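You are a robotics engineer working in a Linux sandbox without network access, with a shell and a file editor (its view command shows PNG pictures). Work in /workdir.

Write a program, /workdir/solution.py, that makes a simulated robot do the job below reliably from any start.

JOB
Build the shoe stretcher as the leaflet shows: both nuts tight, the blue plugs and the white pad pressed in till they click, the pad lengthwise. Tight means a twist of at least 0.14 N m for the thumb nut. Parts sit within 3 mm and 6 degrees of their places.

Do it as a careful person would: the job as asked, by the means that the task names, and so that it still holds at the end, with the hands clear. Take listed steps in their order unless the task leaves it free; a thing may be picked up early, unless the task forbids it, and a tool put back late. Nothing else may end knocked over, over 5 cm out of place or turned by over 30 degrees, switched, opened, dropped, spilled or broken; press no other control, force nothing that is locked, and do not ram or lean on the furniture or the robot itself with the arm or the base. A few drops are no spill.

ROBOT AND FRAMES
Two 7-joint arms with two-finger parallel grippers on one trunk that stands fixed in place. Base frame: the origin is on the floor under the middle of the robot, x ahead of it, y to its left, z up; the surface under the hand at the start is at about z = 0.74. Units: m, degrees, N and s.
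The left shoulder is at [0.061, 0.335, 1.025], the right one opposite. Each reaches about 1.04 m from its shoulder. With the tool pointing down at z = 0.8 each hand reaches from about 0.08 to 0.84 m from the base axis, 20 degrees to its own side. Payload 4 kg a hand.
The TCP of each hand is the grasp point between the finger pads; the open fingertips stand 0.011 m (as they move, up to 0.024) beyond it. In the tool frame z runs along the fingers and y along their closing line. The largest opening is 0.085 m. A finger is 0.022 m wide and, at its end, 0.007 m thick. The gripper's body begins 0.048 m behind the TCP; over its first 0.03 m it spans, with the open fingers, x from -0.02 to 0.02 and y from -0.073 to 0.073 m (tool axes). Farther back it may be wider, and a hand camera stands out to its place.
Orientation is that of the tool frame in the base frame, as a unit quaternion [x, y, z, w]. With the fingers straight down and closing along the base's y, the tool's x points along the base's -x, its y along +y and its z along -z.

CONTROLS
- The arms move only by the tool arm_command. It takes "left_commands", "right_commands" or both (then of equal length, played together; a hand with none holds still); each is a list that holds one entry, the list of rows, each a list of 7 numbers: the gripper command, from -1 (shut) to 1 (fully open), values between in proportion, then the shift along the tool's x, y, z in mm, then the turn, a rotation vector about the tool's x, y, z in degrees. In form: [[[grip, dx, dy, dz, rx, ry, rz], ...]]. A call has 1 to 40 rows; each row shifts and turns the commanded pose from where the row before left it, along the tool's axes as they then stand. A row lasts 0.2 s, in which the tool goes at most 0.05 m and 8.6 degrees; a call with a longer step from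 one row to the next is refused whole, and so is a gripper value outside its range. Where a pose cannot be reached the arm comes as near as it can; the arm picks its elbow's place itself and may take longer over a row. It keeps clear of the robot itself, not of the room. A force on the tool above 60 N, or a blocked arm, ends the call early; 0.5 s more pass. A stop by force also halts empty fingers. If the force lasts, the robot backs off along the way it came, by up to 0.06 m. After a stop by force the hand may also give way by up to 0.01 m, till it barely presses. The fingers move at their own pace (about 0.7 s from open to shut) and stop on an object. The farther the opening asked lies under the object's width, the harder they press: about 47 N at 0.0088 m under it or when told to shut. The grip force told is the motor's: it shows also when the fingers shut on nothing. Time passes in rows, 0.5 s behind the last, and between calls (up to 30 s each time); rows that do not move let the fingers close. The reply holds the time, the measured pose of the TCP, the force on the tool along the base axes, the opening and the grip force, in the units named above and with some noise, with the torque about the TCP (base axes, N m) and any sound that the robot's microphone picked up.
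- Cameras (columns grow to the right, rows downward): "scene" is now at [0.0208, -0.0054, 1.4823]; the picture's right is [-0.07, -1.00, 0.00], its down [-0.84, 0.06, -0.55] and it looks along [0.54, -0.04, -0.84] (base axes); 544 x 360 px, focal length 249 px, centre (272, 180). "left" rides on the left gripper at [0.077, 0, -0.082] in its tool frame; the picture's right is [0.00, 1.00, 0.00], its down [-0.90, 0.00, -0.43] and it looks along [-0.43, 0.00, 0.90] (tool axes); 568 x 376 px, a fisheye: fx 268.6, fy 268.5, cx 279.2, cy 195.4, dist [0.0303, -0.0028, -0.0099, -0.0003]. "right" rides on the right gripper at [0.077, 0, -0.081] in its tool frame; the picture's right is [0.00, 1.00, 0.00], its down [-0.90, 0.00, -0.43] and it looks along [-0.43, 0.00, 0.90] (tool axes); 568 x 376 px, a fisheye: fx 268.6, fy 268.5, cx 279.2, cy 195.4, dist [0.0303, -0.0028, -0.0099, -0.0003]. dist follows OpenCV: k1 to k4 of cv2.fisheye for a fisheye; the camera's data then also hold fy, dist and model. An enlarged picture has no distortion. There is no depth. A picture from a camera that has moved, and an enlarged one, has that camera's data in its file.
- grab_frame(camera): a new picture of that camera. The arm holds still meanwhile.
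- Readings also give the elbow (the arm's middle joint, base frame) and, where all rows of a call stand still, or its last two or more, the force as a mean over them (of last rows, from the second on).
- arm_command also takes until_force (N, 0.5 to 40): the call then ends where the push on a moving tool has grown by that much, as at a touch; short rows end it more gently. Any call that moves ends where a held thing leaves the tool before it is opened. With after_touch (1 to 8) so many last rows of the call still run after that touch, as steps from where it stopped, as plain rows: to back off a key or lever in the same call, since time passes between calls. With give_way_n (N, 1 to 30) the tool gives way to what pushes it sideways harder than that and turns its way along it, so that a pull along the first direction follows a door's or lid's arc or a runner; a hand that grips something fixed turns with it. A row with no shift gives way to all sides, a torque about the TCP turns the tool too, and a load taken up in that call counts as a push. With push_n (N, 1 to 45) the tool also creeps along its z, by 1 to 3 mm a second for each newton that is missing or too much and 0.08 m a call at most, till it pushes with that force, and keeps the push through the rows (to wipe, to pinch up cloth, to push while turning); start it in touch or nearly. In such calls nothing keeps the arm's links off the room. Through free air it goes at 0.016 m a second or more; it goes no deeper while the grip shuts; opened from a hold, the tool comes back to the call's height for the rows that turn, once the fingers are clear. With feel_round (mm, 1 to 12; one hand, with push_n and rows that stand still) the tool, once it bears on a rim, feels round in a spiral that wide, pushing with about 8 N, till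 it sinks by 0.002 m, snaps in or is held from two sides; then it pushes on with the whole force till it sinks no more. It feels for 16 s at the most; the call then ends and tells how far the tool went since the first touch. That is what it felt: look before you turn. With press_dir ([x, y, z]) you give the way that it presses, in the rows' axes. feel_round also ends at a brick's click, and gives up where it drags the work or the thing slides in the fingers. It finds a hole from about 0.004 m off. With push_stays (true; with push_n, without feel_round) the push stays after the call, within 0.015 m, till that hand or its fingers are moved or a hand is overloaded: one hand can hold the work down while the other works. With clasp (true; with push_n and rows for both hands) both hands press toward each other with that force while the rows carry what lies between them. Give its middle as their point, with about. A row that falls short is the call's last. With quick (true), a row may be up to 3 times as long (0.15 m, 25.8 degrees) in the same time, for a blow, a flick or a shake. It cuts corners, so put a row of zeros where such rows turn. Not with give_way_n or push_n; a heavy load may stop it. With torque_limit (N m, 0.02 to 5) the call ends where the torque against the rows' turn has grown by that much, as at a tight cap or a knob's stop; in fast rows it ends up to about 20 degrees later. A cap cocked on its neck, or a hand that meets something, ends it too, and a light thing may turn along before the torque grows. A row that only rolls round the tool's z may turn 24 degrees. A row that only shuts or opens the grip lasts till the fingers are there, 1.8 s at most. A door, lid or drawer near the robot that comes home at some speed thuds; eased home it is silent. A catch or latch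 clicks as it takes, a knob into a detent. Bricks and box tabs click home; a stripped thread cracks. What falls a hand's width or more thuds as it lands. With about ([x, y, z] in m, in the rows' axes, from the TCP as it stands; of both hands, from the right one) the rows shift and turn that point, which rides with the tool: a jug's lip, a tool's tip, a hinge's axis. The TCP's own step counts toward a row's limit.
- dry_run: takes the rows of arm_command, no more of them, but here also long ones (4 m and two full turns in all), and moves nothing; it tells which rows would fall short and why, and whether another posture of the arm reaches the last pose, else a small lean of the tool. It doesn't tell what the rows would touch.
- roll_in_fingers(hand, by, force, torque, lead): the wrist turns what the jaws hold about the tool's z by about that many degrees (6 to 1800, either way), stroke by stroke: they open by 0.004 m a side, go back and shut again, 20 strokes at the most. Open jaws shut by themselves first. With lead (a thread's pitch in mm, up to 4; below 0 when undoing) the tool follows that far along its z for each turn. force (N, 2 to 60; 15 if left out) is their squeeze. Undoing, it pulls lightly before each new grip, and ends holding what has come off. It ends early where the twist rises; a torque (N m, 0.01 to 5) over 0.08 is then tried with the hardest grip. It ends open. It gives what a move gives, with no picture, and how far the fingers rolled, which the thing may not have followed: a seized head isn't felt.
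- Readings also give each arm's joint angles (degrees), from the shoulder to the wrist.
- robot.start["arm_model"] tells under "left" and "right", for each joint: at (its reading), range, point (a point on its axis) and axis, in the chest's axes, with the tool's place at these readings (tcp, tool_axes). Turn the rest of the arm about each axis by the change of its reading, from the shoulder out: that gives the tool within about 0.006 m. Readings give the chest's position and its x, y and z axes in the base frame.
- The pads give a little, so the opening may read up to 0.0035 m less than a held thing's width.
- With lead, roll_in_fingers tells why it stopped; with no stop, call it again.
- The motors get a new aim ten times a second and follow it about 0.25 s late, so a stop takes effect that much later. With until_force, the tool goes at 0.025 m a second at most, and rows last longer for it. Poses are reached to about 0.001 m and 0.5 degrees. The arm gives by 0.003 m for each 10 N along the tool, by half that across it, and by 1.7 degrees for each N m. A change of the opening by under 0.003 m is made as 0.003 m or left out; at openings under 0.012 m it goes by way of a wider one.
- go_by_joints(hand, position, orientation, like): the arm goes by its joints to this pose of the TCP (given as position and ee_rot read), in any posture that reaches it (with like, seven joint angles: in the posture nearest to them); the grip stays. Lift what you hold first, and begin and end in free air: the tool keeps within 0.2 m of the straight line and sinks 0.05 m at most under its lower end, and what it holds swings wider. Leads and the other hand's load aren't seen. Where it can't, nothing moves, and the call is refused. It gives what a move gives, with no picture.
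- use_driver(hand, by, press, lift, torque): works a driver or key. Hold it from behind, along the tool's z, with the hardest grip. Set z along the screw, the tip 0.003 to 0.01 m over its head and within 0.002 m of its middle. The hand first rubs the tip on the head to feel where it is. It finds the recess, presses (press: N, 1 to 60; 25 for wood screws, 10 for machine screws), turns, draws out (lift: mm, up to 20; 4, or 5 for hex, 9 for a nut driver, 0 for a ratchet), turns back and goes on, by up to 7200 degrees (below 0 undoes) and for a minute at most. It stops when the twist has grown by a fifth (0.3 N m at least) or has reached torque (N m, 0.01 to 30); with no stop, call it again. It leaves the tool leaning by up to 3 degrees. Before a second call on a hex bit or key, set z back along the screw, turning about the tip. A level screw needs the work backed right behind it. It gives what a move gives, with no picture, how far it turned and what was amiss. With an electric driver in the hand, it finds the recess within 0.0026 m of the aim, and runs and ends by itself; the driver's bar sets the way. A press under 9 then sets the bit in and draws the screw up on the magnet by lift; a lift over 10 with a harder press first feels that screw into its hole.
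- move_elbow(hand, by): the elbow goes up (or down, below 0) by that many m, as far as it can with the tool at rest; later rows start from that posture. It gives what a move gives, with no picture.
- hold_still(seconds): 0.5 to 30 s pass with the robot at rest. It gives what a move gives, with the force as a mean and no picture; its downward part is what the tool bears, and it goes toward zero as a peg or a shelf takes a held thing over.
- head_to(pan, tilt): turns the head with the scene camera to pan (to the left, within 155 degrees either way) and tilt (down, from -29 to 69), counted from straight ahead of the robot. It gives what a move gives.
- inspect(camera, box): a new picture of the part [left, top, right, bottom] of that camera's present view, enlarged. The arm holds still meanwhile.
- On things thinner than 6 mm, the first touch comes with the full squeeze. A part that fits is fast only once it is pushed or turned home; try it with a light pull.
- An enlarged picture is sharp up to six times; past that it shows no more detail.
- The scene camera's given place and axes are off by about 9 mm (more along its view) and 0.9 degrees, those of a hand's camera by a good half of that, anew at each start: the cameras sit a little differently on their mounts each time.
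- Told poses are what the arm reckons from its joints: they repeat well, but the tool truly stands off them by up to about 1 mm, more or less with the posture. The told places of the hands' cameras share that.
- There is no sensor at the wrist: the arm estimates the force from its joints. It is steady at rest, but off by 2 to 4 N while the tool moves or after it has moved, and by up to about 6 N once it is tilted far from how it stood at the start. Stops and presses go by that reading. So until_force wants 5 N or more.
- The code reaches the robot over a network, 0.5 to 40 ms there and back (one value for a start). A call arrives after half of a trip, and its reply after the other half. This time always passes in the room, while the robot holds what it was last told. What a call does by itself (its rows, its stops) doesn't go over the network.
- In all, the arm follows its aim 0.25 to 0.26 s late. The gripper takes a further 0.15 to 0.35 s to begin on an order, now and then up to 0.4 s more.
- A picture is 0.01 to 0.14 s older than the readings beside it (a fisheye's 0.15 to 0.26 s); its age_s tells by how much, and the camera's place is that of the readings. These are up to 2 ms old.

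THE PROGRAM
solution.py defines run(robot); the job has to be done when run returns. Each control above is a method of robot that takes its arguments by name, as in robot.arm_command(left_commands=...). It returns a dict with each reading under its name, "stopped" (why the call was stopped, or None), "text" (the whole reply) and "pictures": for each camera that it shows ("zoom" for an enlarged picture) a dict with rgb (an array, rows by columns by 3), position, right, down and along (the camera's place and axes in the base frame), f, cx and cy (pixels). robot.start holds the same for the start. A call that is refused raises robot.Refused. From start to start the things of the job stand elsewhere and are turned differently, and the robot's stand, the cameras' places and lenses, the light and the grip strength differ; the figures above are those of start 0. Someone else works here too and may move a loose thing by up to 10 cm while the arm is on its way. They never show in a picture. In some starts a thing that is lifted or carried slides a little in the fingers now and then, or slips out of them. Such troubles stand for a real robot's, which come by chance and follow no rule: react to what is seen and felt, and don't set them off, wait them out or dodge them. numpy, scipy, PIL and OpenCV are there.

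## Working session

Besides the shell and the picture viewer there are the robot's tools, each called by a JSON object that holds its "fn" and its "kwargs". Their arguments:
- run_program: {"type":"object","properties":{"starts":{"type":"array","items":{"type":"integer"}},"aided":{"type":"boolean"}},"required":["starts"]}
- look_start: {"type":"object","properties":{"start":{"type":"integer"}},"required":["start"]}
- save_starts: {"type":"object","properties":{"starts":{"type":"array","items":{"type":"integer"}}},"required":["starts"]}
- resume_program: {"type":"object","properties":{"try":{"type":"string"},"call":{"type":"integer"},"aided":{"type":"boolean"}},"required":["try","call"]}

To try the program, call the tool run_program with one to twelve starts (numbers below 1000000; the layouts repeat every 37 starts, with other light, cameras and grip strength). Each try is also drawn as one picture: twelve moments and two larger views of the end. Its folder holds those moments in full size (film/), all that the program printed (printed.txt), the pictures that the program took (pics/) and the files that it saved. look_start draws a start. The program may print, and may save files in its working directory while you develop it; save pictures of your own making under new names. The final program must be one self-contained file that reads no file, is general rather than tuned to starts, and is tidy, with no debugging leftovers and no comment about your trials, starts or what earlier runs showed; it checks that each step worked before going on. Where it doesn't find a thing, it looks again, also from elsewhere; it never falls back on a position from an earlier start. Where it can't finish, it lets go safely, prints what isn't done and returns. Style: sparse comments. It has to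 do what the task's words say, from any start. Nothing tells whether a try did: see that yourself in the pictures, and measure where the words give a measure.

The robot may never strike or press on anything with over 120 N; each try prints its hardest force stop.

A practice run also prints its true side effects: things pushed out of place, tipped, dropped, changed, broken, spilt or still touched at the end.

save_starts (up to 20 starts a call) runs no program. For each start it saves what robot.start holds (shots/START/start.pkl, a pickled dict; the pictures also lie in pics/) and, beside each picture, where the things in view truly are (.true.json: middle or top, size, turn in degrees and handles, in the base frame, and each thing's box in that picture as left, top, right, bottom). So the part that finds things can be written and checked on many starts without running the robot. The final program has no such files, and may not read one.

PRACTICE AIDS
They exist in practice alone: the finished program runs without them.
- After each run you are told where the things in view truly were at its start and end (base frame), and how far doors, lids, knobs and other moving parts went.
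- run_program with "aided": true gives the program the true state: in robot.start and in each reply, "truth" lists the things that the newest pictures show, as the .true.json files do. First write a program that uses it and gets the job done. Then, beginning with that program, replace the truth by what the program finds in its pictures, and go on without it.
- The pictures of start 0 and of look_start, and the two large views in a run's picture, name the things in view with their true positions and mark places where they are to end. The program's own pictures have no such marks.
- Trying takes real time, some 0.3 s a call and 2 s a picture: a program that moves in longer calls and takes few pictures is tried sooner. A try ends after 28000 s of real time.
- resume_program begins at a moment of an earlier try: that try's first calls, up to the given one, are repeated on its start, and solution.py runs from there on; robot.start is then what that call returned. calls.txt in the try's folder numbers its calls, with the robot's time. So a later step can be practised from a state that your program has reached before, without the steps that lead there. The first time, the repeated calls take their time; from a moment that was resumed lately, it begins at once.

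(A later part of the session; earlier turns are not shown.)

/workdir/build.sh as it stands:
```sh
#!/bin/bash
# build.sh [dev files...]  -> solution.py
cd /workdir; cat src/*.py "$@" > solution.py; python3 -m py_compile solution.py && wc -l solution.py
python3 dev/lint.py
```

{"fn": "run_program", "kwargs": {"starts": [20,21,22,23,24,25,26,27]}}

```text
start 20: the program ran to its end; ended at 1466 s after 533 calls; force stops 0; side effects: none; picture: runs/050_start20/film.png
truly, at the start (base frame, m): stretcher bar middle [0.434, -0.277, 0.771], turned 51.0 degrees; stretcher spindle middle [0.616, -0.049, 0.76], turned -90.0 degrees; left toe half middle [0.682, -0.326, 0.757], turned -91.0 degrees; right toe half middle [0.61, -0.401, 0.757], turned -84.0 degrees; heel block middle [0.722, 0.318, 0.763], turned -103.0 degrees; link plate middle [0.718, 0.172, 0.742], turned -23.0 degrees; spacer ring middle [0.571, 0.366, 0.744], turned 1.0 degrees; spacer ring middle [0.693, -0.001, 0.744], turned -105.0 degrees; thumb nut middle [0.578, 0.287, 0.746], turned 32.0 degrees; thumb nut middle [0.557, 0.022, 0.746], turned 171.0 degrees; pressure plug middle [0.427, -0.471, 0.748], turned 173.0 degrees; pressure plug middle [0.876, -0.39, 0.748], turned -102.0 degrees; pressure plug middle [0.748, -0.384, 0.748], turned 8.0 degrees; instep pad middle [0.726, -0.509, 0.752], turned 65.0 degrees
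truly, at the end (base frame, m): stretcher bar middle [0.365, -0.126, 0.771], turned 88.0 degrees; stretcher spindle middle [0.365, -0.141, 0.755], turned 88.0 degrees; left toe half middle [0.34, 0.005, 0.761], turned 90.0 degrees; right toe half middle [0.396, 0.004, 0.761], turned 88.0 degrees; heel block middle [0.363, -0.204, 0.767], turned 90.0 degrees; link plate middle [0.367, -0.062, 0.788], turned -92.0 degrees; spacer ring middle [0.343, -0.06, 0.782], turned 39.0 degrees; spacer ring middle [0.391, -0.062, 0.782], turned -70.0 degrees; thumb nut middle [0.391, -0.062, 0.797], turned 60.0 degrees; thumb nut middle [0.343, -0.061, 0.797], turned -135.0 degrees; pressure plug middle [0.338, 0.005, 0.78], turned -85.0 degrees; pressure plug middle [0.392, 0.046, 0.78], turned -128.0 degrees; pressure plug middle [0.346, 0.043, 0.78], turned -94.0 degrees; instep pad middle [0.396, 0.002, 0.781], turned 88.0 degrees
The shoe stretcher is built.

start 21: the program ran to its end; ended at 1533 s after 555 calls; force stops 0; side effects: none; picture: runs/050_start21/film.png
truly, at the start (base frame, m): stretcher bar middle [0.436, 0.065, 0.771], turned -83.0 degrees; stretcher spindle middle [0.616, 0.001, 0.76], turned -90.0 degrees; left toe half middle [0.739, -0.308, 0.757], turned -57.0 degrees; right toe half middle [0.619, -0.359, 0.757], turned -89.0 degrees; heel block middle [0.567, 0.374, 0.763], turned -9.0 degrees; link plate middle [0.553, 0.157, 0.742], turned 32.0 degrees; spacer ring middle [0.687, 0.146, 0.744], turned -179.0 degrees; spacer ring middle [0.808, 0.267, 0.744], turned 147.0 degrees; thumb nut middle [0.622, 0.231, 0.746], turned -152.0 degrees; thumb nut middle [0.722, 0.211, 0.746], turned -40.0 degrees; pressure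 plug middle [0.414, -0.225, 0.748], turned -111.0 degrees; pressure plug middle [0.734, -0.46, 0.748], turned 169.0 degrees; pressure plug middle [0.413, -0.343, 0.748], turned -173.0 degrees; instep pad middle [0.742, -0.064, 0.752], turned -117.0 degrees
truly, at the end (base frame, m): stretcher bar middle [0.452, 0.065, 0.771], turned -87.0 degrees; stretcher spindle middle [0.451, 0.079, 0.755], turned -87.0 degrees; left toe half middle [0.488, -0.064, 0.761], turned -85.0 degrees; right toe half middle [0.432, -0.067, 0.761], turned -86.0 degrees; heel block middle [0.449, 0.143, 0.767], turned -87.0 degrees; link plate middle [0.456, 0.0, 0.788], turned -87.0 degrees; spacer ring middle [0.48, 0.002, 0.782], turned 68.0 degrees; spacer ring middle [0.432, -0.001, 0.782], turned 28.0 degrees; thumb nut middle [0.479, 0.002, 0.797], turned 40.0 degrees; thumb nut middle [0.431, -0.001, 0.797], turned 27.0 degrees; pressure plug middle [0.49, -0.063, 0.78], turned 41.0 degrees; pressure plug middle [0.442, -0.109, 0.781], turned 77.0 degrees; pressure plug middle [0.486, -0.102, 0.781], turned 59.0 degrees; instep pad middle [0.433, -0.065, 0.781], turned -86.0 degrees
The shoe stretcher is built.

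start 22: the program ran to its end; ended at 1465 s after 537 calls; force stops 0; side effects: none; picture: runs/050_start22/film.png
truly, at the start (base frame, m): stretcher bar middle [0.413, 0.015, 0.771], turned -68.0 degrees; stretcher spindle middle [0.616, 0.05, 0.76], turned -90.0 degrees; left toe half middle [0.753, -0.205, 0.757], turned -100.0 degrees; right toe half middle [0.539, -0.295, 0.757], turned -80.0 degrees; heel block middle [0.476, 0.438, 0.763], turned 79.0 degrees; link plate middle [0.753, 0.236, 0.742], turned 1.0 degrees; spacer ring middle [0.416, 0.188, 0.744], turned 73.0 degrees; spacer ring middle [0.671, -0.045, 0.744], turned 18.0 degrees; thumb nut middle [0.484, 0.35, 0.746], turned -2.0 degrees; thumb nut middle [0.719, 0.056, 0.746], turned 168.0 degrees; pressure plug middle [0.67, -0.187, 0.748], turned 151.0 degrees; pressure plug middle [0.815, -0.308, 0.748], turned 149.0 degrees; pressure plug middle [0.677, -0.273, 0.748], turned 10.0 degrees; instep pad middle [0.415, -0.158, 0.752], turned -168.0 degrees
truly, at the end (base frame, m): stretcher bar middle [0.491, 0.098, 0.771], turned -104.0 degrees; stretcher spindle middle [0.495, 0.113, 0.755], turned -104.0 degrees; left toe half middle [0.488, -0.036, 0.761], turned -103.0 degrees; right toe half middle [0.433, -0.022, 0.761], turned -104.0 degrees; heel block middle [0.51, 0.174, 0.767], turned -104.0 degrees; link plate middle [0.476, 0.035, 0.788], turned 76.0 degrees; spacer ring middle [0.498, 0.029, 0.782], turned -33.0 degrees; spacer ring middle [0.453, 0.041, 0.782], turned 35.0 degrees; thumb nut middle [0.499, 0.029, 0.797], turned -150.0 degrees; thumb nut middle [0.452, 0.041, 0.797], turned -24.0 degrees; pressure plug middle [0.49, -0.036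, 0.781], turned 42.0 degrees; pressure plug middle [0.429, -0.065, 0.78], turned 99.0 degrees; pressure plug middle [0.474, -0.071, 0.78], turned 36.0 degrees; instep pad middle [0.434, -0.02, 0.781], turned -105.0 degrees
The shoe stretcher is built.

start 23: the program ran to its end; ended at 1494 s after 530 calls; force stops 0; side effects: none; picture: runs/050_start23/film.png
truly, at the start (base frame, m): stretcher bar middle [0.492, -0.091, 0.771], turned -56.0 degrees; stretcher spindle middle [0.666, 0.0, 0.76], turned -90.0 degrees; left toe half middle [0.794, -0.237, 0.757], turned -115.0 degrees; right toe half middle [0.653, -0.313, 0.757], turned -74.0 degrees; heel block middle [0.546, 0.481, 0.763], turned -91.0 degrees; link plate middle [0.777, 0.233, 0.742], turned 13.0 degrees; spacer ring middle [0.664, 0.21, 0.744], turned 82.0 degrees; spacer ring middle [0.627, 0.155, 0.744], turned -71.0 degrees; thumb nut middle [0.711, 0.339, 0.746], turned -139.0 degrees; thumb nut middle [0.679, 0.429, 0.746], turned 15.0 degrees; pressure plug middle [0.749, -0.509, 0.748], turned -153.0 degrees; pressure plug middle [0.704, -0.572, 0.748], turned -102.0 degrees; pressure plug middle [0.49, -0.458, 0.748], turned -75.0 degrees; instep pad middle [0.602, -0.348, 0.752], turned 100.0 degrees
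truly, at the end (base frame, m): stretcher bar middle [0.436, 0.047, 0.771], turned -91.0 degrees; stretcher spindle middle [0.436, 0.061, 0.755], turned -91.0 degrees; left toe half middle [0.462, -0.084, 0.761], turned -91.0 degrees; right toe half middle [0.405, -0.083, 0.761], turned -92.0 degrees; heel block middle [0.438, 0.125, 0.767], turned -91.0 degrees; link plate middle [0.436, -0.018, 0.788], turned -91.0 degrees; spacer ring middle [0.412, -0.018, 0.782], turned -35.0 degrees; spacer ring middle [0.46, -0.018, 0.782], turned 167.0 degrees; thumb nut middle [0.411, -0.018, 0.797], turned 54.0 degrees; thumb nut middle [0.459, -0.019, 0.797], turned -141.0 degrees; pressure plug middle [0.41, -0.125, 0.78], turned 94.0 degrees; pressure plug middle [0.456, -0.122, 0.781], turned 71.0 degrees; pressure plug middle [0.464, -0.084, 0.78], turned 76.0 degrees; instep pad middle [0.406, -0.081, 0.781], turned 87.0 degrees
The shoe stretcher is built.

start 24: the program ran to its end; ended at 1367 s after 449 calls; force stops 0; side effects: none; picture: runs/050_start24/film.png
truly, at the start (base frame, m): stretcher bar middle [0.482, 0.117, 0.771], turned 114.0 degrees; stretcher spindle middle [0.616, 0.05, 0.76], turned -90.0 degrees; left toe half middle [0.66, -0.271, 0.757], turned -99.0 degrees; right toe half middle [0.559, -0.236, 0.757], turned -84.0 degrees; heel block middle [0.443, 0.334, 0.763], turned -61.0 degrees; link plate middle [0.79, 0.171, 0.742], turned -18.0 degrees; spacer ring middle [0.669, 0.464, 0.744], turned -119.0 degrees; spacer ring middle [0.743, 0.369, 0.744], turned 136.0 degrees; thumb nut middle [0.665, 0.507, 0.746], turned 86.0 degrees; thumb nut middle [0.696, 0.237, 0.746], turned 94.0 degrees; pressure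 plug middle [0.473, -0.402, 0.748], turned -155.0 degrees; pressure plug middle [0.712, -0.516, 0.748], turned 54.0 degrees; pressure plug middle [0.372, -0.067, 0.748], turned -114.0 degrees; instep pad middle [0.744, -0.272, 0.752], turned 34.0 degrees
truly, at the end (base frame, m): stretcher bar middle [0.457, -0.075, 0.771], turned 75.0 degrees; stretcher spindle middle [0.454, -0.09, 0.755], turned 75.0 degrees; left toe half middle [0.464, 0.059, 0.761], turned 76.0 degrees; right toe half middle [0.518, 0.043, 0.761], turned 74.0 degrees; heel block middle [0.438, -0.151, 0.767], turned 77.0 degrees; link plate middle [0.475, -0.013, 0.788], turned -105.0 degrees; spacer ring middle [0.452, -0.007, 0.782], turned -105.0 degrees; spacer ring middle [0.498, -0.019, 0.782], turned 161.0 degrees; thumb nut middle [0.451, -0.006, 0.797], turned 66.0 degrees; thumb nut middle [0.498, -0.019, 0.797], turned 109.0 degrees; pressure plug middle [0.461, 0.059, 0.78], turned -129.0 degrees; pressure plug middle [0.523, 0.086, 0.78], turned -152.0 degrees; pressure plug middle [0.478, 0.094, 0.78], turned -119.0 degrees; instep pad middle [0.517, 0.042, 0.781], turned -106.0 degrees
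The shoe stretcher is built.

start 25: the program ran to its end; ended at 1495 s after 532 calls; force stops 0; side effects: none; picture: runs/050_start25/film.png
truly, at the start (base frame, m): stretcher bar middle [0.455, 0.037, 0.771], turned -49.0 degrees; stretcher spindle middle [0.616, 0.05, 0.76], turned -90.0 degrees; left toe half middle [0.657, -0.247, 0.757], turned -67.0 degrees; right toe half middle [0.532, -0.294, 0.757], turned -83.0 degrees; heel block middle [0.714, 0.003, 0.763], turned 65.0 degrees; link plate middle [0.731, 0.195, 0.742], turned 4.0 degrees; spacer ring middle [0.633, 0.28, 0.744], turned 61.0 degrees; spacer ring middle [0.666, 0.334, 0.744], turned 95.0 degrees; thumb nut middle [0.437, 0.232, 0.746], turned 138.0 degrees; thumb nut middle [0.582, 0.378, 0.746], turned 34.0 degrees; pressure plug middle [0.76, -0.073, 0.748], turned -32.0 degrees; pressure plug middle [0.522, -0.48, 0.748], turned -96.0 degrees; pressure plug middle [0.744, -0.337, 0.748], turned 9.0 degrees; instep pad middle [0.804, -0.348, 0.752], turned 93.0 degrees
truly, at the end (base frame, m): stretcher bar middle [0.377, -0.025, 0.771], turned -99.0 degrees; stretcher spindle middle [0.38, -0.01, 0.755], turned -99.0 degrees; left toe half middle [0.386, -0.158, 0.761], turned -97.0 degrees; right toe half middle [0.33, -0.15, 0.761], turned -99.0 degrees; heel block middle [0.389, 0.052, 0.767], turned -98.0 degrees; link plate middle [0.368, -0.089, 0.788], turned 81.0 degrees; spacer ring middle [0.343, -0.085, 0.782], turned -86.0 degrees; spacer ring middle [0.391, -0.092, 0.782], turned -52.0 degrees; thumb nut middle [0.343, -0.085, 0.797], turned -110.0 degrees; thumb nut middle [0.391, -0.093, 0.797], turned -152.0 degrees; pressure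 plug middle [0.33, -0.192, 0.78], turned 58.0 degrees; pressure plug middle [0.389, -0.159, 0.78], turned 67.0 degrees; pressure plug middle [0.377, -0.196, 0.78], turned 70.0 degrees; instep pad middle [0.331, -0.148, 0.781], turned 81.0 degrees
The shoe stretcher is built.

start 26: the program ran to its end; ended at 1719 s after 610 calls; force stops 0; side effects: none; picture: runs/050_start26/film.png
truly, at the start (base frame, m): stretcher bar middle [0.454, -0.001, 0.771], turned -89.0 degrees; stretcher spindle middle [0.616, 0.05, 0.76], turned -90.0 degrees; left toe half middle [0.677, -0.307, 0.757], turned -87.0 degrees; right toe half middle [0.566, -0.269, 0.757], turned -86.0 degrees; heel block middle [0.514, 0.39, 0.763], turned -175.0 degrees; link plate middle [0.726, 0.311, 0.742], turned -11.0 degrees; spacer ring middle [0.53, 0.183, 0.744], turned 42.0 degrees; spacer ring middle [0.8, 0.156, 0.744], turned 96.0 degrees; thumb nut middle [0.504, 0.519, 0.746], turned -104.0 degrees; thumb nut middle [0.748, 0.009, 0.746], turned -67.0 degrees; pressure plug middle [0.762, -0.083, 0.748], turned 5.0 degrees; pressure plug middle [0.425, -0.231, 0.748], turned -51.0 degrees; pressure plug middle [0.429, -0.54, 0.748], turned 94.0 degrees; instep pad middle [0.67, -0.066, 0.752], turned -28.0 degrees
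truly, at the end (base frame, m): stretcher bar middle [0.449, 0.054, 0.771], turned -95.0 degrees; stretcher spindle middle [0.451, 0.069, 0.755], turned -96.0 degrees; left toe half middle [0.466, -0.08, 0.761], turned -94.0 degrees; right toe half middle [0.409, -0.074, 0.761], turned -96.0 degrees; heel block middle [0.457, 0.132, 0.767], turned -95.0 degrees; link plate middle [0.443, -0.01, 0.788], turned -96.0 degrees; spacer ring middle [0.467, -0.013, 0.782], turned -78.0 degrees; spacer ring middle [0.419, -0.008, 0.782], turned -43.0 degrees; thumb nut middle [0.467, -0.013, 0.797], turned 170.0 degrees; thumb nut middle [0.419, -0.009, 0.797], turned -127.0 degrees; pressure plug middle [0.412, -0.116, 0.78], turned -150.0 degrees; pressure plug middle [0.458, -0.118, 0.781], turned 137.0 degrees; pressure plug middle [0.468, -0.08, 0.78], turned 101.0 degrees; instep pad middle [0.41, -0.072, 0.781], turned 85.0 degrees
The shoe stretcher is built.

start 27: the program ran to its end; ended at 1459 s after 512 calls; force stops 0; side effects: none; picture: runs/050_start27/film.png
truly, at the start (base frame, m): stretcher bar middle [0.413, 0.151, 0.771], turned -32.0 degrees; stretcher spindle middle [0.616, 0.15, 0.76], turned -90.0 degrees; left toe half middle [0.687, -0.188, 0.757], turned -99.0 degrees; right toe half middle [0.597, -0.174, 0.757], turned -79.0 degrees; heel block middle [0.808, 0.428, 0.763], turned 97.0 degrees; link plate middle [0.561, 0.453, 0.742], turned -35.0 degrees; spacer ring middle [0.555, 0.675, 0.744], turned 40.0 degrees; spacer ring middle [0.749, 0.27, 0.744], turned -35.0 degrees; thumb nut middle [0.378, 0.357, 0.746], turned 88.0 degrees; thumb nut middle [0.365, 0.438, 0.746], turned -30.0 degrees; pressure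 plug middle [0.784, -0.12, 0.748], turned -8.0 degrees; pressure plug middle [0.517, -0.022, 0.748], turned 101.0 degrees; pressure plug middle [0.426, -0.178, 0.748], turned 161.0 degrees; instep pad middle [0.51, -0.388, 0.752], turned -77.0 degrees
truly, at the end (base frame, m): stretcher bar middle [0.382, 0.105, 0.771], turned -94.0 degrees; stretcher spindle middle [0.383, 0.121, 0.755], turned -94.0 degrees; left toe half middle [0.401, -0.028, 0.761], turned -93.0 degrees; right toe half middle [0.345, -0.024, 0.761], turned -95.0 degrees; heel block middle [0.387, 0.183, 0.767], turned -94.0 degrees; link plate middle [0.378, 0.04, 0.788], turned 86.0 degrees; spacer ring middle [0.402, 0.038, 0.782], turned -132.0 degrees; spacer ring middle [0.354, 0.041, 0.782], turned -177.0 degrees; thumb nut middle [0.353, 0.042, 0.797], turned -179.0 degrees; thumb nut middle [0.401, 0.038, 0.797], turned 126.0 degrees; pressure plug middle [0.348, -0.066, 0.78], turned 75.0 degrees; pressure plug middle [0.403, -0.028, 0.78], turned 41.0 degrees; pressure plug middle [0.393, -0.065, 0.78], turned 71.0 degrees; instep pad middle [0.345, -0.022, 0.781], turned -95.0 degrees
The shoe stretcher is built.
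```

```bash
cd /workdir; ls runs/050_start26; head -5 runs/050_start26/calls.txt; for s in 20 21 22 23 24 25 26 27; do echo $s $(grep -ci 'left the tool' runs/050_start$s/calls.txt); done; grep -i -m3 'roll' runs/050_start26/calls.txt
```

```text
calls.txt
film
film.png
pics
printed.txt
solution.py
1 5.3 s arm_command
2 10.7 s arm_command
3 13.0 s arm_command
4 14.0 s arm_command
5 14.0 s inspect
20 0
21 0
22 0
23 0
24 0
25 0
26 0
27 0
343 785.9 s roll_in_fingers
345 850.8 s roll_in_fingers
347 911.6 s roll_in_fingers
```

View /workdir/runs/050_start26/film.png

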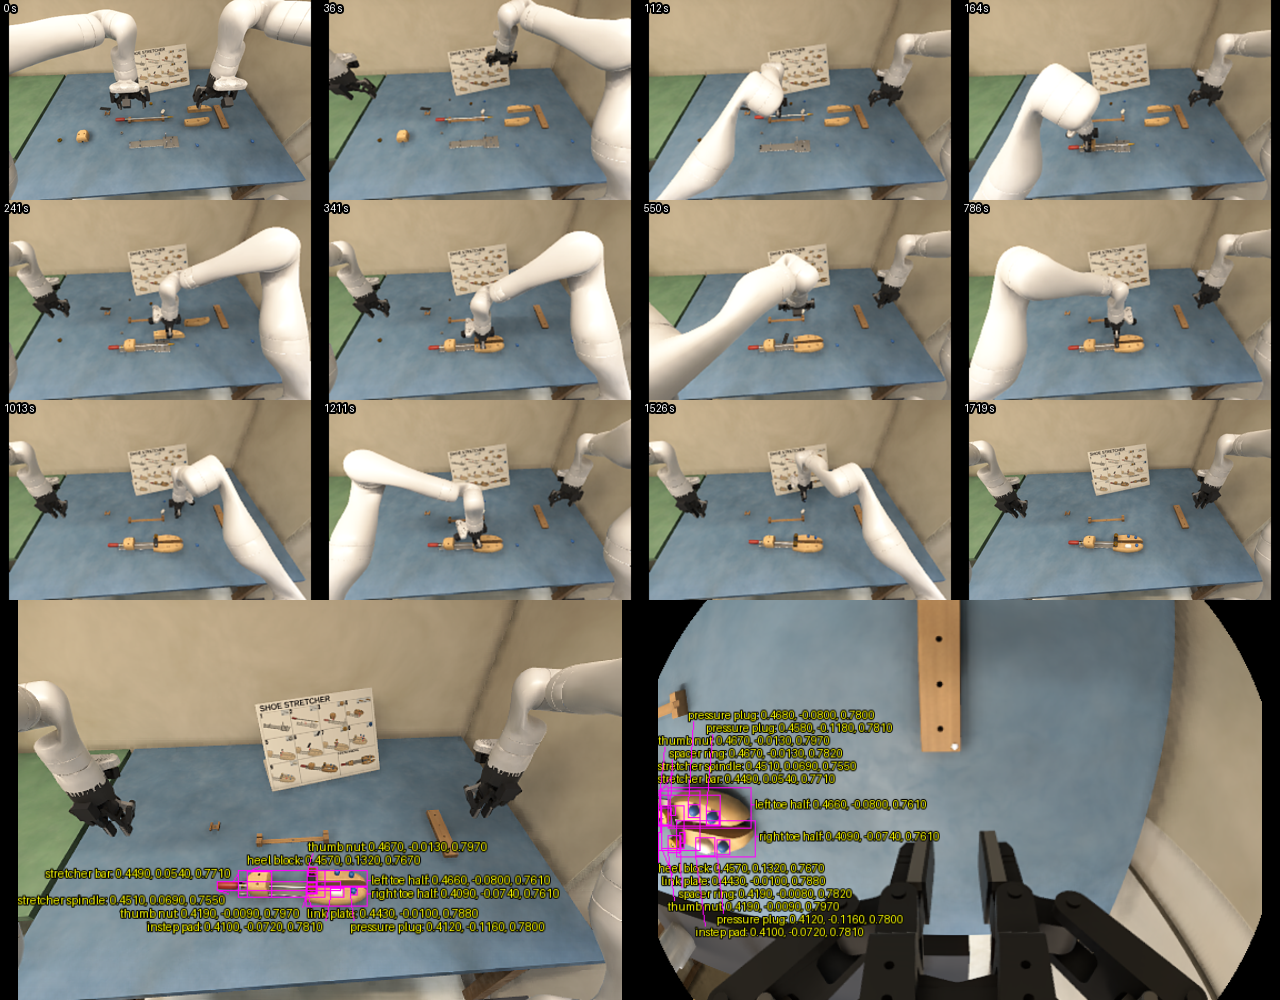

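{"fn": "run_program", "kwargs": {"starts": [28,29,30,31,32,33,34,35]}}

```text
start 28: the program ran to its end; ended at 2812 s after 1069 calls; force stops 0; side effects: none; picture: runs/051_start28/film.png
truly, at the start (base frame, m): stretcher bar middle [0.803, 0.086, 0.771], turned -91.0 degrees; stretcher spindle middle [0.616, -0.05, 0.76], turned -90.0 degrees; left toe half middle [0.664, -0.356, 0.757], turned -86.0 degrees; right toe half middle [0.578, -0.375, 0.757], turned -71.0 degrees; heel block middle [0.371, 0.173, 0.763], turned 7.0 degrees; link plate middle [0.7, 0.067, 0.742], turned -31.0 degrees; spacer ring middle [0.498, 0.386, 0.744], turned -81.0 degrees; spacer ring middle [0.561, -0.053, 0.744], turned -20.0 degrees; thumb nut middle [0.438, 0.042, 0.746], turned -59.0 degrees; thumb nut middle [0.716, 0.276, 0.746], turned -118.0 degrees; pressure plug middle [0.655, -0.485, 0.748], turned 134.0 degrees; pressure plug middle [0.498, -0.531, 0.748], turned 46.0 degrees; pressure plug middle [0.552, -0.108, 0.748], turned -102.0 degrees; instep pad middle [0.718, -0.188, 0.752], turned -40.0 degrees
truly, at the end (base frame, m): stretcher bar middle [0.365, -0.105, 0.771], turned -92.0 degrees; stretcher spindle middle [0.366, -0.089, 0.755], turned -92.0 degrees; left toe half middle [0.39, -0.236, 0.761], turned -90.0 degrees; right toe half middle [0.332, -0.235, 0.761], turned -93.0 degrees; heel block middle [0.368, -0.027, 0.767], turned -92.0 degrees; link plate middle [0.363, -0.169, 0.788], turned 88.0 degrees; spacer ring middle [0.387, -0.17, 0.782], turned 124.0 degrees; spacer ring middle [0.339, -0.168, 0.782], turned -115.0 degrees; thumb nut middle [0.339, -0.169, 0.797], turned 139.0 degrees; thumb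 nut middle [0.387, -0.17, 0.797], turned 81.0 degrees; pressure plug middle [0.384, -0.274, 0.781], turned 121.0 degrees; pressure plug middle [0.336, -0.277, 0.78], turned 6.0 degrees; pressure plug middle [0.393, -0.236, 0.781], turned 77.0 degrees; instep pad middle [0.36, -0.244, 0.781], turned 91.0 degrees
Gave up: the instep pad was not found. Not fitted: instep pad.

start 29: the program ran to its end; ended at 1699 s after 597 calls; force stops 0; side effects: none; picture: runs/051_start29/film.png
truly, at the start (base frame, m): stretcher bar middle [0.819, -0.078, 0.771], turned 95.0 degrees; stretcher spindle middle [0.616, 0.15, 0.76], turned -90.0 degrees; left toe half middle [0.712, -0.063, 0.757], turned -84.0 degrees; right toe half middle [0.61, -0.16, 0.757], turned -85.0 degrees; heel block middle [0.677, 0.538, 0.763], turned 178.0 degrees; link plate middle [0.594, 0.447, 0.742], turned -24.0 degrees; spacer ring middle [0.706, 0.274, 0.744], turned 21.0 degrees; spacer ring middle [0.708, 0.34, 0.744], turned 102.0 degrees; thumb nut middle [0.744, 0.182, 0.746], turned -152.0 degrees; thumb nut middle [0.664, 0.241, 0.746], turned 39.0 degrees; pressure plug middle [0.587, -0.292, 0.748], turned -36.0 degrees; pressure plug middle [0.46, -0.157, 0.748], turned 138.0 degrees; pressure plug middle [0.49, 0.018, 0.748], turned 62.0 degrees; instep pad middle [0.522, -0.112, 0.752], turned 15.0 degrees
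truly, at the end (base frame, m): stretcher bar middle [0.374, 0.062, 0.771], turned 88.0 degrees; stretcher spindle middle [0.374, 0.046, 0.755], turned 88.0 degrees; left toe half middle [0.35, 0.194, 0.761], turned 89.0 degrees; right toe half middle [0.406, 0.192, 0.761], turned 88.0 degrees; heel block middle [0.371, -0.016, 0.767], turned 90.0 degrees; link plate middle [0.376, 0.127, 0.788], turned 88.0 degrees; spacer ring middle [0.353, 0.128, 0.782], turned 65.0 degrees; spacer ring middle [0.4, 0.126, 0.782], turned 129.0 degrees; thumb nut middle [0.401, 0.126, 0.797], turned -128.0 degrees; thumb nut middle [0.353, 0.128, 0.797], turned 66.0 degrees; pressure plug middle [0.587, -0.292, 0.748], turned -36.0 degrees; pressure plug middle [0.348, 0.194, 0.78], turned -99.0 degrees; pressure plug middle [0.356, 0.232, 0.781], turned -131.0 degrees; instep pad middle [0.522, -0.112, 0.752], turned 15.0 degrees
Gave up: no grasp reaches the pressure plug. Not fitted: pressure plug, instep pad.

start 30: the program ran to its end; ended at 1491 s after 557 calls; force stops 0; side effects: none; picture: runs/051_start30/film.png
truly, at the start (base frame, m): stretcher bar middle [0.394, 0.128, 0.771], turned -162.0 degrees; stretcher spindle middle [0.616, 0.1, 0.76], turned -90.0 degrees; left toe half middle [0.689, -0.173, 0.757], turned -79.0 degrees; right toe half middle [0.581, -0.191, 0.757], turned -60.0 degrees; heel block middle [0.795, 0.36, 0.763], turned -97.0 degrees; link plate middle [0.677, 0.258, 0.742], turned -2.0 degrees; spacer ring middle [0.606, 0.474, 0.744], turned -140.0 degrees; spacer ring middle [0.463, 0.379, 0.744], turned 175.0 degrees; thumb nut middle [0.459, 0.327, 0.746], turned 37.0 degrees; thumb nut middle [0.577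, 0.595, 0.746], turned -18.0 degrees; pressure plug middle [0.749, -0.328, 0.748], turned -110.0 degrees; pressure plug middle [0.667, -0.454, 0.748], turned 141.0 degrees; pressure plug middle [0.568, -0.444, 0.748], turned -77.0 degrees; instep pad middle [0.409, -0.218, 0.752], turned 90.0 degrees
truly, at the end (base frame, m): 
Gave up: no grasp reaches the link plate. Not fitted: link plate, thumb nut, thumb nut, pressure plug, pressure plug, pressure plug, instep pad.

start 31: the program ran to its end; ended at 1444 s after 498 calls; force stops 0; side effects: none; picture: runs/051_start31/film.png
truly, at the start (base frame, m): stretcher bar middle [0.353, -0.016, 0.771], turned 102.0 degrees; stretcher spindle middle [0.616, 0.15, 0.76], turned -90.0 degrees; left toe half middle [0.706, -0.183, 0.757], turned -77.0 degrees; right toe half middle [0.609, -0.134, 0.757], turned -91.0 degrees; heel block middle [0.714, 0.161, 0.763], turned -96.0 degrees; link plate middle [0.733, 0.291, 0.742], turned 31.0 degrees; spacer ring middle [0.768, 0.357, 0.744], turned -150.0 degrees; spacer ring middle [0.507, 0.174, 0.744], turned -72.0 degrees; thumb nut middle [0.443, 0.324, 0.746], turned 134.0 degrees; thumb nut middle [0.596, 0.405, 0.746], turned 14.0 degrees; pressure plug middle [0.497, -0.257, 0.748], turned -149.0 degrees; pressure plug middle [0.527, -0.44, 0.748], turned 163.0 degrees; pressure plug middle [0.676, -0.359, 0.748], turned -111.0 degrees; instep pad middle [0.716, -0.416, 0.752], turned 158.0 degrees
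truly, at the end (base frame, m): stretcher bar middle [0.365, -0.027, 0.771], turned 88.0 degrees; stretcher spindle middle [0.365, -0.043, 0.755], turned 87.0 degrees; left toe half middle [0.341, 0.104, 0.761], turned 89.0 degrees; right toe half middle [0.398, 0.102, 0.761], turned 88.0 degrees; heel block middle [0.363, -0.105, 0.767], turned 89.0 degrees; link plate middle [0.368, 0.037, 0.788], turned 87.0 degrees; spacer ring middle [0.392, 0.036, 0.782], turned -114.0 degrees; spacer ring middle [0.344, 0.038, 0.782], turned -15.0 degrees; thumb nut middle [0.392, 0.037, 0.797], turned 85.0 degrees; thumb nut middle [0.344, 0.038, 0.797], turned 16.0 degrees; pressure plug middle [0.347, 0.142, 0.78], turned -109.0 degrees; pressure plug middle [0.339, 0.104, 0.78], turned -127.0 degrees; pressure plug middle [0.393, 0.144, 0.78], turned 55.0 degrees; instep pad middle [0.397, 0.1, 0.781], turned 88.0 degrees
The shoe stretcher is built.

start 32: the program ran to its end; ended at 1781 s after 683 calls; force stops 0; side effects: none; picture: runs/051_start32/film.png
truly, at the start (base frame, m): stretcher bar middle [0.465, 0.152, 0.771], turned -40.0 degrees; stretcher spindle middle [0.666, 0.151, 0.76], turned -90.0 degrees; left toe half middle [0.849, -0.059, 0.757], turned -69.0 degrees; right toe half middle [0.646, -0.192, 0.757], turned -98.0 degrees; heel block middle [0.874, 0.141, 0.763], turned -132.0 degrees; link plate middle [0.851, 0.317, 0.742], turned 16.0 degrees; spacer ring middle [0.687, 0.422, 0.744], turned 148.0 degrees; spacer ring middle [0.595, 0.372, 0.744], turned 82.0 degrees; thumb nut middle [0.609, 0.558, 0.746], turned -145.0 degrees; thumb nut middle [0.616, 0.46, 0.746], turned -153.0 degrees; pressure plug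 middle [0.577, -0.102, 0.748], turned 172.0 degrees; pressure plug middle [0.494, -0.2, 0.748], turned -80.0 degrees; pressure plug middle [0.451, -0.064, 0.748], turned -137.0 degrees; instep pad middle [0.535, -0.465, 0.752], turned 76.0 degrees
truly, at the end (base frame, m): stretcher bar middle [0.471, 0.223, 0.771], turned -91.0 degrees; stretcher spindle middle [0.471, 0.236, 0.755], turned -91.0 degrees; left toe half middle [0.497, 0.091, 0.761], turned -90.0 degrees; right toe half middle [0.44, 0.093, 0.761], turned -92.0 degrees; heel block middle [0.473, 0.301, 0.767], turned -91.0 degrees; link plate middle [0.47, 0.158, 0.788], turned 89.0 degrees; spacer ring middle [0.494, 0.157, 0.782], turned -3.0 degrees; spacer ring middle [0.446, 0.158, 0.782], turned -70.0 degrees; thumb nut middle [0.446, 0.159, 0.797], turned 34.0 degrees; thumb nut middle [0.494, 0.158, 0.797], turned 39.0 degrees; pressure plug middle [0.5, 0.091, 0.78], turned 49.0 degrees; pressure plug middle [0.492, 0.053, 0.78], turned 72.0 degrees; pressure plug middle [0.446, 0.05, 0.78], turned 58.0 degrees; instep pad middle [0.441, 0.095, 0.781], turned 88.0 degrees
The shoe stretcher is built.

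start 33: the program ran to its end; ended at 1403 s after 479 calls; force stops 0; side effects: none; picture: runs/051_start33/film.png
truly, at the start (base frame, m): stretcher bar middle [0.51, -0.02, 0.771], turned 84.0 degrees; stretcher spindle middle [0.616, 0.051, 0.76], turned -90.0 degrees; left toe half middle [0.708, -0.285, 0.757], turned -100.0 degrees; right toe half middle [0.56, -0.262, 0.757], turned -59.0 degrees; heel block middle [0.695, -0.02, 0.763], turned 98.0 degrees; link plate middle [0.59, 0.307, 0.742], turned -19.0 degrees; spacer ring middle [0.7, 0.072, 0.744], turned -56.0 degrees; spacer ring middle [0.779, 0.335, 0.744], turned -62.0 degrees; thumb nut middle [0.47, 0.395, 0.746], turned -173.0 degrees; thumb nut middle [0.71, 0.181, 0.746], turned 34.0 degrees; pressure plug middle [0.641, -0.532, 0.748], turned -122.0 degrees; pressure plug middle [0.785, -0.147, 0.748], turned 27.0 degrees; pressure plug middle [0.755, 0.02, 0.748], turned 146.0 degrees; instep pad middle [0.691, -0.526, 0.752], turned -109.0 degrees
truly, at the end (base frame, m): stretcher bar middle [0.414, -0.025, 0.771], turned 85.0 degrees; stretcher spindle middle [0.413, -0.039, 0.755], turned 85.0 degrees; left toe half middle [0.398, 0.108, 0.761], turned 86.0 degrees; right toe half middle [0.453, 0.103, 0.761], turned 85.0 degrees; heel block middle [0.408, -0.103, 0.767], turned 87.0 degrees; link plate middle [0.42, 0.039, 0.788], turned -95.0 degrees; spacer ring middle [0.396, 0.041, 0.782], turned -92.0 degrees; spacer ring middle [0.444, 0.038, 0.782], turned -44.0 degrees; thumb nut middle [0.396, 0.042, 0.797], turned 179.0 degrees; thumb nut middle [0.444, 0.038, 0.797], turned 178.0 degrees; pressure plug middle [0.395, 0.108, 0.78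], turned -131.0 degrees; pressure plug middle [0.406, 0.146, 0.78], turned -116.0 degrees; pressure plug middle [0.45, 0.145, 0.78], turned -158.0 degrees; instep pad middle [0.452, 0.101, 0.781], turned 85.0 degrees
The shoe stretcher is built.

start 34: the program ran to its end; ended at 1366 s after 437 calls; force stops 0; side effects: none; picture: runs/051_start34/film.png
truly, at the start (base frame, m): stretcher bar middle [0.392, -0.176, 0.771], turned 9.0 degrees; stretcher spindle middle [0.616, -0.05, 0.76], turned -90.0 degrees; left toe half middle [0.68, -0.376, 0.757], turned -90.0 degrees; right toe half middle [0.608, -0.401, 0.757], turned -80.0 degrees; heel block middle [0.442, -0.019, 0.763], turned 109.0 degrees; link plate middle [0.62, 0.211, 0.742], turned -30.0 degrees; spacer ring middle [0.549, 0.095, 0.744], turned -160.0 degrees; spacer ring middle [0.448, 0.177, 0.744], turned 20.0 degrees; thumb nut middle [0.378, 0.099, 0.746], turned -71.0 degrees; thumb nut middle [0.616, 0.355, 0.746], turned -168.0 degrees; pressure plug middle [0.762, -0.327, 0.748], turned -92.0 degrees; pressure plug middle [0.459, -0.456, 0.748], turned -164.0 degrees; pressure plug middle [0.418, -0.284, 0.748], turned -21.0 degrees; instep pad middle [0.382, -0.395, 0.752], turned 52.0 degrees
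truly, at the end (base frame, m): stretcher bar middle [0.352, -0.044, 0.771], turned -83.0 degrees; stretcher spindle middle [0.35, -0.031, 0.755], turned -83.0 degrees; left toe half middle [0.397, -0.171, 0.761], turned -81.0 degrees; right toe half middle [0.341, -0.177, 0.761], turned -84.0 degrees; heel block middle [0.342, 0.034, 0.767], turned -83.0 degrees; link plate middle [0.36, -0.109, 0.788], turned 97.0 degrees; spacer ring middle [0.384, -0.106, 0.782], turned 119.0 degrees; spacer ring middle [0.336, -0.111, 0.782], turned -111.0 degrees; thumb nut middle [0.336, -0.111, 0.797], turned 161.0 degrees; thumb nut middle [0.384, -0.105, 0.797], turned 17.0 degrees; pressure plug middle [0.352, -0.218, 0.78], turned 53.0 degrees; pressure plug middle [0.399, -0.17, 0.78], turned 110.0 degrees; pressure plug middle [0.397, -0.209, 0.78], turned 84.0 degrees; instep pad middle [0.341, -0.175, 0.781], turned 96.0 degrees
The shoe stretcher is built.

start 35: the program ran to its end; ended at 1537 s after 543 calls; force stops 0; side effects: none; picture: runs/051_start35/film.png
truly, at the start (base frame, m): stretcher bar middle [0.416, 0.062, 0.771], turned -62.0 degrees; stretcher spindle middle [0.616, 0.051, 0.76], turned -90.0 degrees; left toe half middle [0.691, -0.245, 0.757], turned -97.0 degrees; right toe half middle [0.615, -0.295, 0.757], turned -86.0 degrees; heel block middle [0.711, -0.032, 0.763], turned 21.0 degrees; link plate middle [0.754, 0.21, 0.742], turned -5.0 degrees; spacer ring middle [0.562, 0.452, 0.744], turned -2.0 degrees; spacer ring middle [0.562, 0.362, 0.744], turned -115.0 degrees; thumb nut middle [0.564, 0.509, 0.746], turned -27.0 degrees; thumb nut middle [0.619, 0.407, 0.746], turned -131.0 degrees; pressure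 plug middle [0.797, -0.198, 0.748], turned -70.0 degrees; pressure plug middle [0.827, -0.063, 0.748], turned 71.0 degrees; pressure plug middle [0.532, -0.319, 0.748], turned -145.0 degrees; instep pad middle [0.488, -0.217, 0.752], turned 130.0 degrees
truly, at the end (base frame, m): stretcher bar middle [0.433, 0.073, 0.771], turned -94.0 degrees; stretcher spindle middle [0.435, 0.087, 0.755], turned -95.0 degrees; left toe half middle [0.453, -0.059, 0.761], turned -93.0 degrees; right toe half middle [0.395, -0.055, 0.761], turned -95.0 degrees; heel block middle [0.44, 0.151, 0.767], turned -94.0 degrees; link plate middle [0.429, 0.009, 0.788], turned -95.0 degrees; spacer ring middle [0.452, 0.006, 0.782], turned -163.0 degrees; spacer ring middle [0.405, 0.01, 0.782], turned 105.0 degrees; thumb nut middle [0.405, 0.01, 0.797], turned 143.0 degrees; thumb nut middle [0.452, 0.007, 0.797], turned 65.0 degrees; pressure plug middle [0.446, -0.097, 0.78], turned 80.0 degrees; pressure plug middle [0.398, -0.098, 0.78], turned 47.0 degrees; pressure plug middle [0.455, -0.059, 0.78], turned 79.0 degrees; instep pad middle [0.396, -0.053, 0.781], turned 85.0 degrees
The shoe stretcher is built.
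```

```bash
cd /workdir; for s in 28 29 30; do ls runs/051_start$s/pics | wc -l; ls runs/051_start$s/pics | sort -n | tail -2; done; cat dev/rec.py; cat resume.sh dev/from.py dev/t_plan.py dev/show.py
```

```text
554
1135_zoom.json
1135_zoom.png
336
656_zoom.json
656_zoom.png
392
612_zoom.json
612_zoom.png

import pickle as _pk, builtins as _b
np.set_printoptions(precision=2, suppress=True, linewidth=200)
def dbg(*a):
    with open('out.txt', 'a') as f:
        _b.print(*a, file=f)
_N = [0]
_shoot = Hand.shoot
def _rec_shoot(self, target, radius):
    v = _shoot(self, target, radius)
    _N[0] += 1; v.n = _N[0]
    with open('views.pkl', 'ab') as f:
        _pk.dump(dict(n=v.n, hand=self.name, f=v.f, cx=v.centre[0] + .5, cy=v.centre[1] + .5, camera=v.camera, tool=v.tool, width=v.width, target=np.array(target), radius=radius, mount=self.mount, q=self.reading('joint angles')), f)
    return v
Hand.shoot = _rec_shoot
def delta(A,B,p=None):
    p=A[:3,3] if p is None else p
    D=B@inv(A); return np.concatenate([apply(D,p)-p,rotvec(D)]).round(1).tolist()
def sounds(h):
    return [l for l in h.reply['text'].split('\n') if not l.startswith(('left_','right_','chest','head','clock','left joints','right joints','stopped in'))]
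import time as _time
_T0=_time.time(); _CALLS=[0]
class Counted:
    def __init__(s,r): s.r=r
    def __getattr__(s,n):
        a=getattr(s.r,n)
        if n in ('start','Refused'): return a
        def f(**k):
            _CALLS[0]+=1; return a(**k)
        return f
SHAPES={s.name:s for s in (*KIT,*FIXTURES)}
def checkpoint(b,tag):
    th=b.world.things
    st=dict(calls=_CALLS[0],things=[(t.shape.name,t.pose,t.seat) for t in th],fast=[t.fast for t in th],poses=[(h.pose,h.width,h.reading('joint angles')) for h in b.hands],table=b.world.table.points[b.world.table.vertices],
            hands=[dict(opening=h.opening,hold=h.hold,mount=h.mount,told_mount=h.told_mount,lens=h.lens,load=th.index(h.load) if h.load else None) for h in b.hands])
    _pk.dump(st,open(f'ck_{tag}.pkl','wb')); str(tag)[0]=='t' or dbg('== checkpoint',tag,'call',_CALLS[0],f'{_time.time()-_T0:.0f}s')
def restore(robot,blob):
    import base64
    st=_pk.loads(base64.b64decode(blob)); _CALLS[0]=st['calls']
    init=Hand.__init__
    def lite(h,robot,name): h.robot,h.name,h.reply,h.home=robot,name,robot.start,pointing_down([520, 440 * SIDE[name], TABLE + 210], 0); h.clearing=[500, 200 * SIDE[name], TABLE + 230]
    Hand.__init__=lite; b=Builder(robot); Hand.__init__=init
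    for n,p,s in st['things']:
        t=Thing(SHAPES[n],p); t.seat=s if s is None else next((q.seat for q in STEPS if np.allclose(q.seat,s)),s); b.world.things.append(t)
    for t,f in zip(b.world.things,st.get('fast',[])): t.fast=f
    b.world.table=ConvexHull(st['table'])
    for h,d in zip(b.hands,st['hands']):
        h.__dict__.update(d); h.load=None if d['load'] is None else b.world.things[d['load']]
    return b
def side_view(b,L,p,yaws):
    ob=Obstacles(b.world,[],[hand_cloud(b.other(L).pose,60)])
    opts=[(strain(L.name,T)+abs(s-65)/6+d/200,T) for y in yaws for s in (45,55,65,72) for d in (220,280,340) for T in [camera_over(L,p,d,y,s)]]
    best=cheapest(opts,lambda o:0 if ob.clearance(L,o[1],OPEN)>20 else np.inf)
    if best:
        try: b.travel(L,best[1],alone=False); return True
        except Trouble as e: dbg(e)
def state(b,hand,T,*a):
    B=b.bar.pose[:3,:3]
    dbg(*a,(B.T@(hand.pose-T)[:3,3]).round(1),(B.T@rotvec(hand.pose@inv(T))).round(1),(B.T@hand.reading('force')).round(1),'STOP' if hand.reply['stopped'] else '')
def heard(h,control):
    if h.reply['stopped'] and not any(k in h.reply['stopped'] for k in ('touch','twist','asked')): dbg('   >> STOP',h.name,_CALLS[0],h.reply['stopped'])
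    for s in sounds(h):
        if 'heard' in s or 'left the' in s or 'leant' in s: dbg('   >>',h.name,control,s,h.pose[:3,3].round(),h.reply.get('clock'))
Hand.snapped=Hand.stuck=False; Hand.load_width=4; Hand.bias=np.zeros(2)
#!/bin/bash
# resume.sh RUNDIR TAG body.py : body defines run(robot) and may use restore(Counted(robot),BLOB)
cd /workdir; echo "BLOB='$(base64 -w0 $1/ck_$2.pkl)'" > /tmp/blob.py; ./build.sh dev/rec.py /tmp/blob.py $3; grep "checkpoint $2 " $1/out.txt || true
def run(robot):
    b=restore(Counted(robot),BLOB)
    if not b.world.work: b.insist(b.place_bar)
    for k in range(len(b.world.work)-1,globals().get('UPTO',13)):
        checkpoint(b,k); b.insist(b.fit,STEPS[k])
    b.stand_clear()
"""offline builder from a trouble checkpoint"""
exec(open('/workdir/dev/tools.py').read())
class H(Hand):
    def __init__(s,n,d,p): s.name=n; s.__dict__.update(d); s.T,s.w,s.q=p; s.home=pointing_down([520,440*SIDE[n],TABLE+210],0)
    pose=property(lambda s:s.T); width=property(lambda s:s.w)
    def reading(s,_): return s.q
def load(f):
    st=pickle.load(open(f,'rb')); b=Builder.__new__(Builder); b.world=load_world(f); b.attempt=1; b.chance=np.random.default_rng(0)
    b.hands=[H(n,d,p) for n,d,p in zip(HANDS,st['hands'],st['poses'])]
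    for h in b.hands: h.load=None if h.load is None else b.world.things[h.load]
    return b
exec(open('/workdir/dev/tools.py').read())
size=int(os.environ.get('S',400)); ims=[]
for a in sys.argv[1:]:
    if a.isdigit(): ims.append(overlay(V[int(a)],[],size=size))
    else: V=Views(a)
sheet(ims,W=1650)
```

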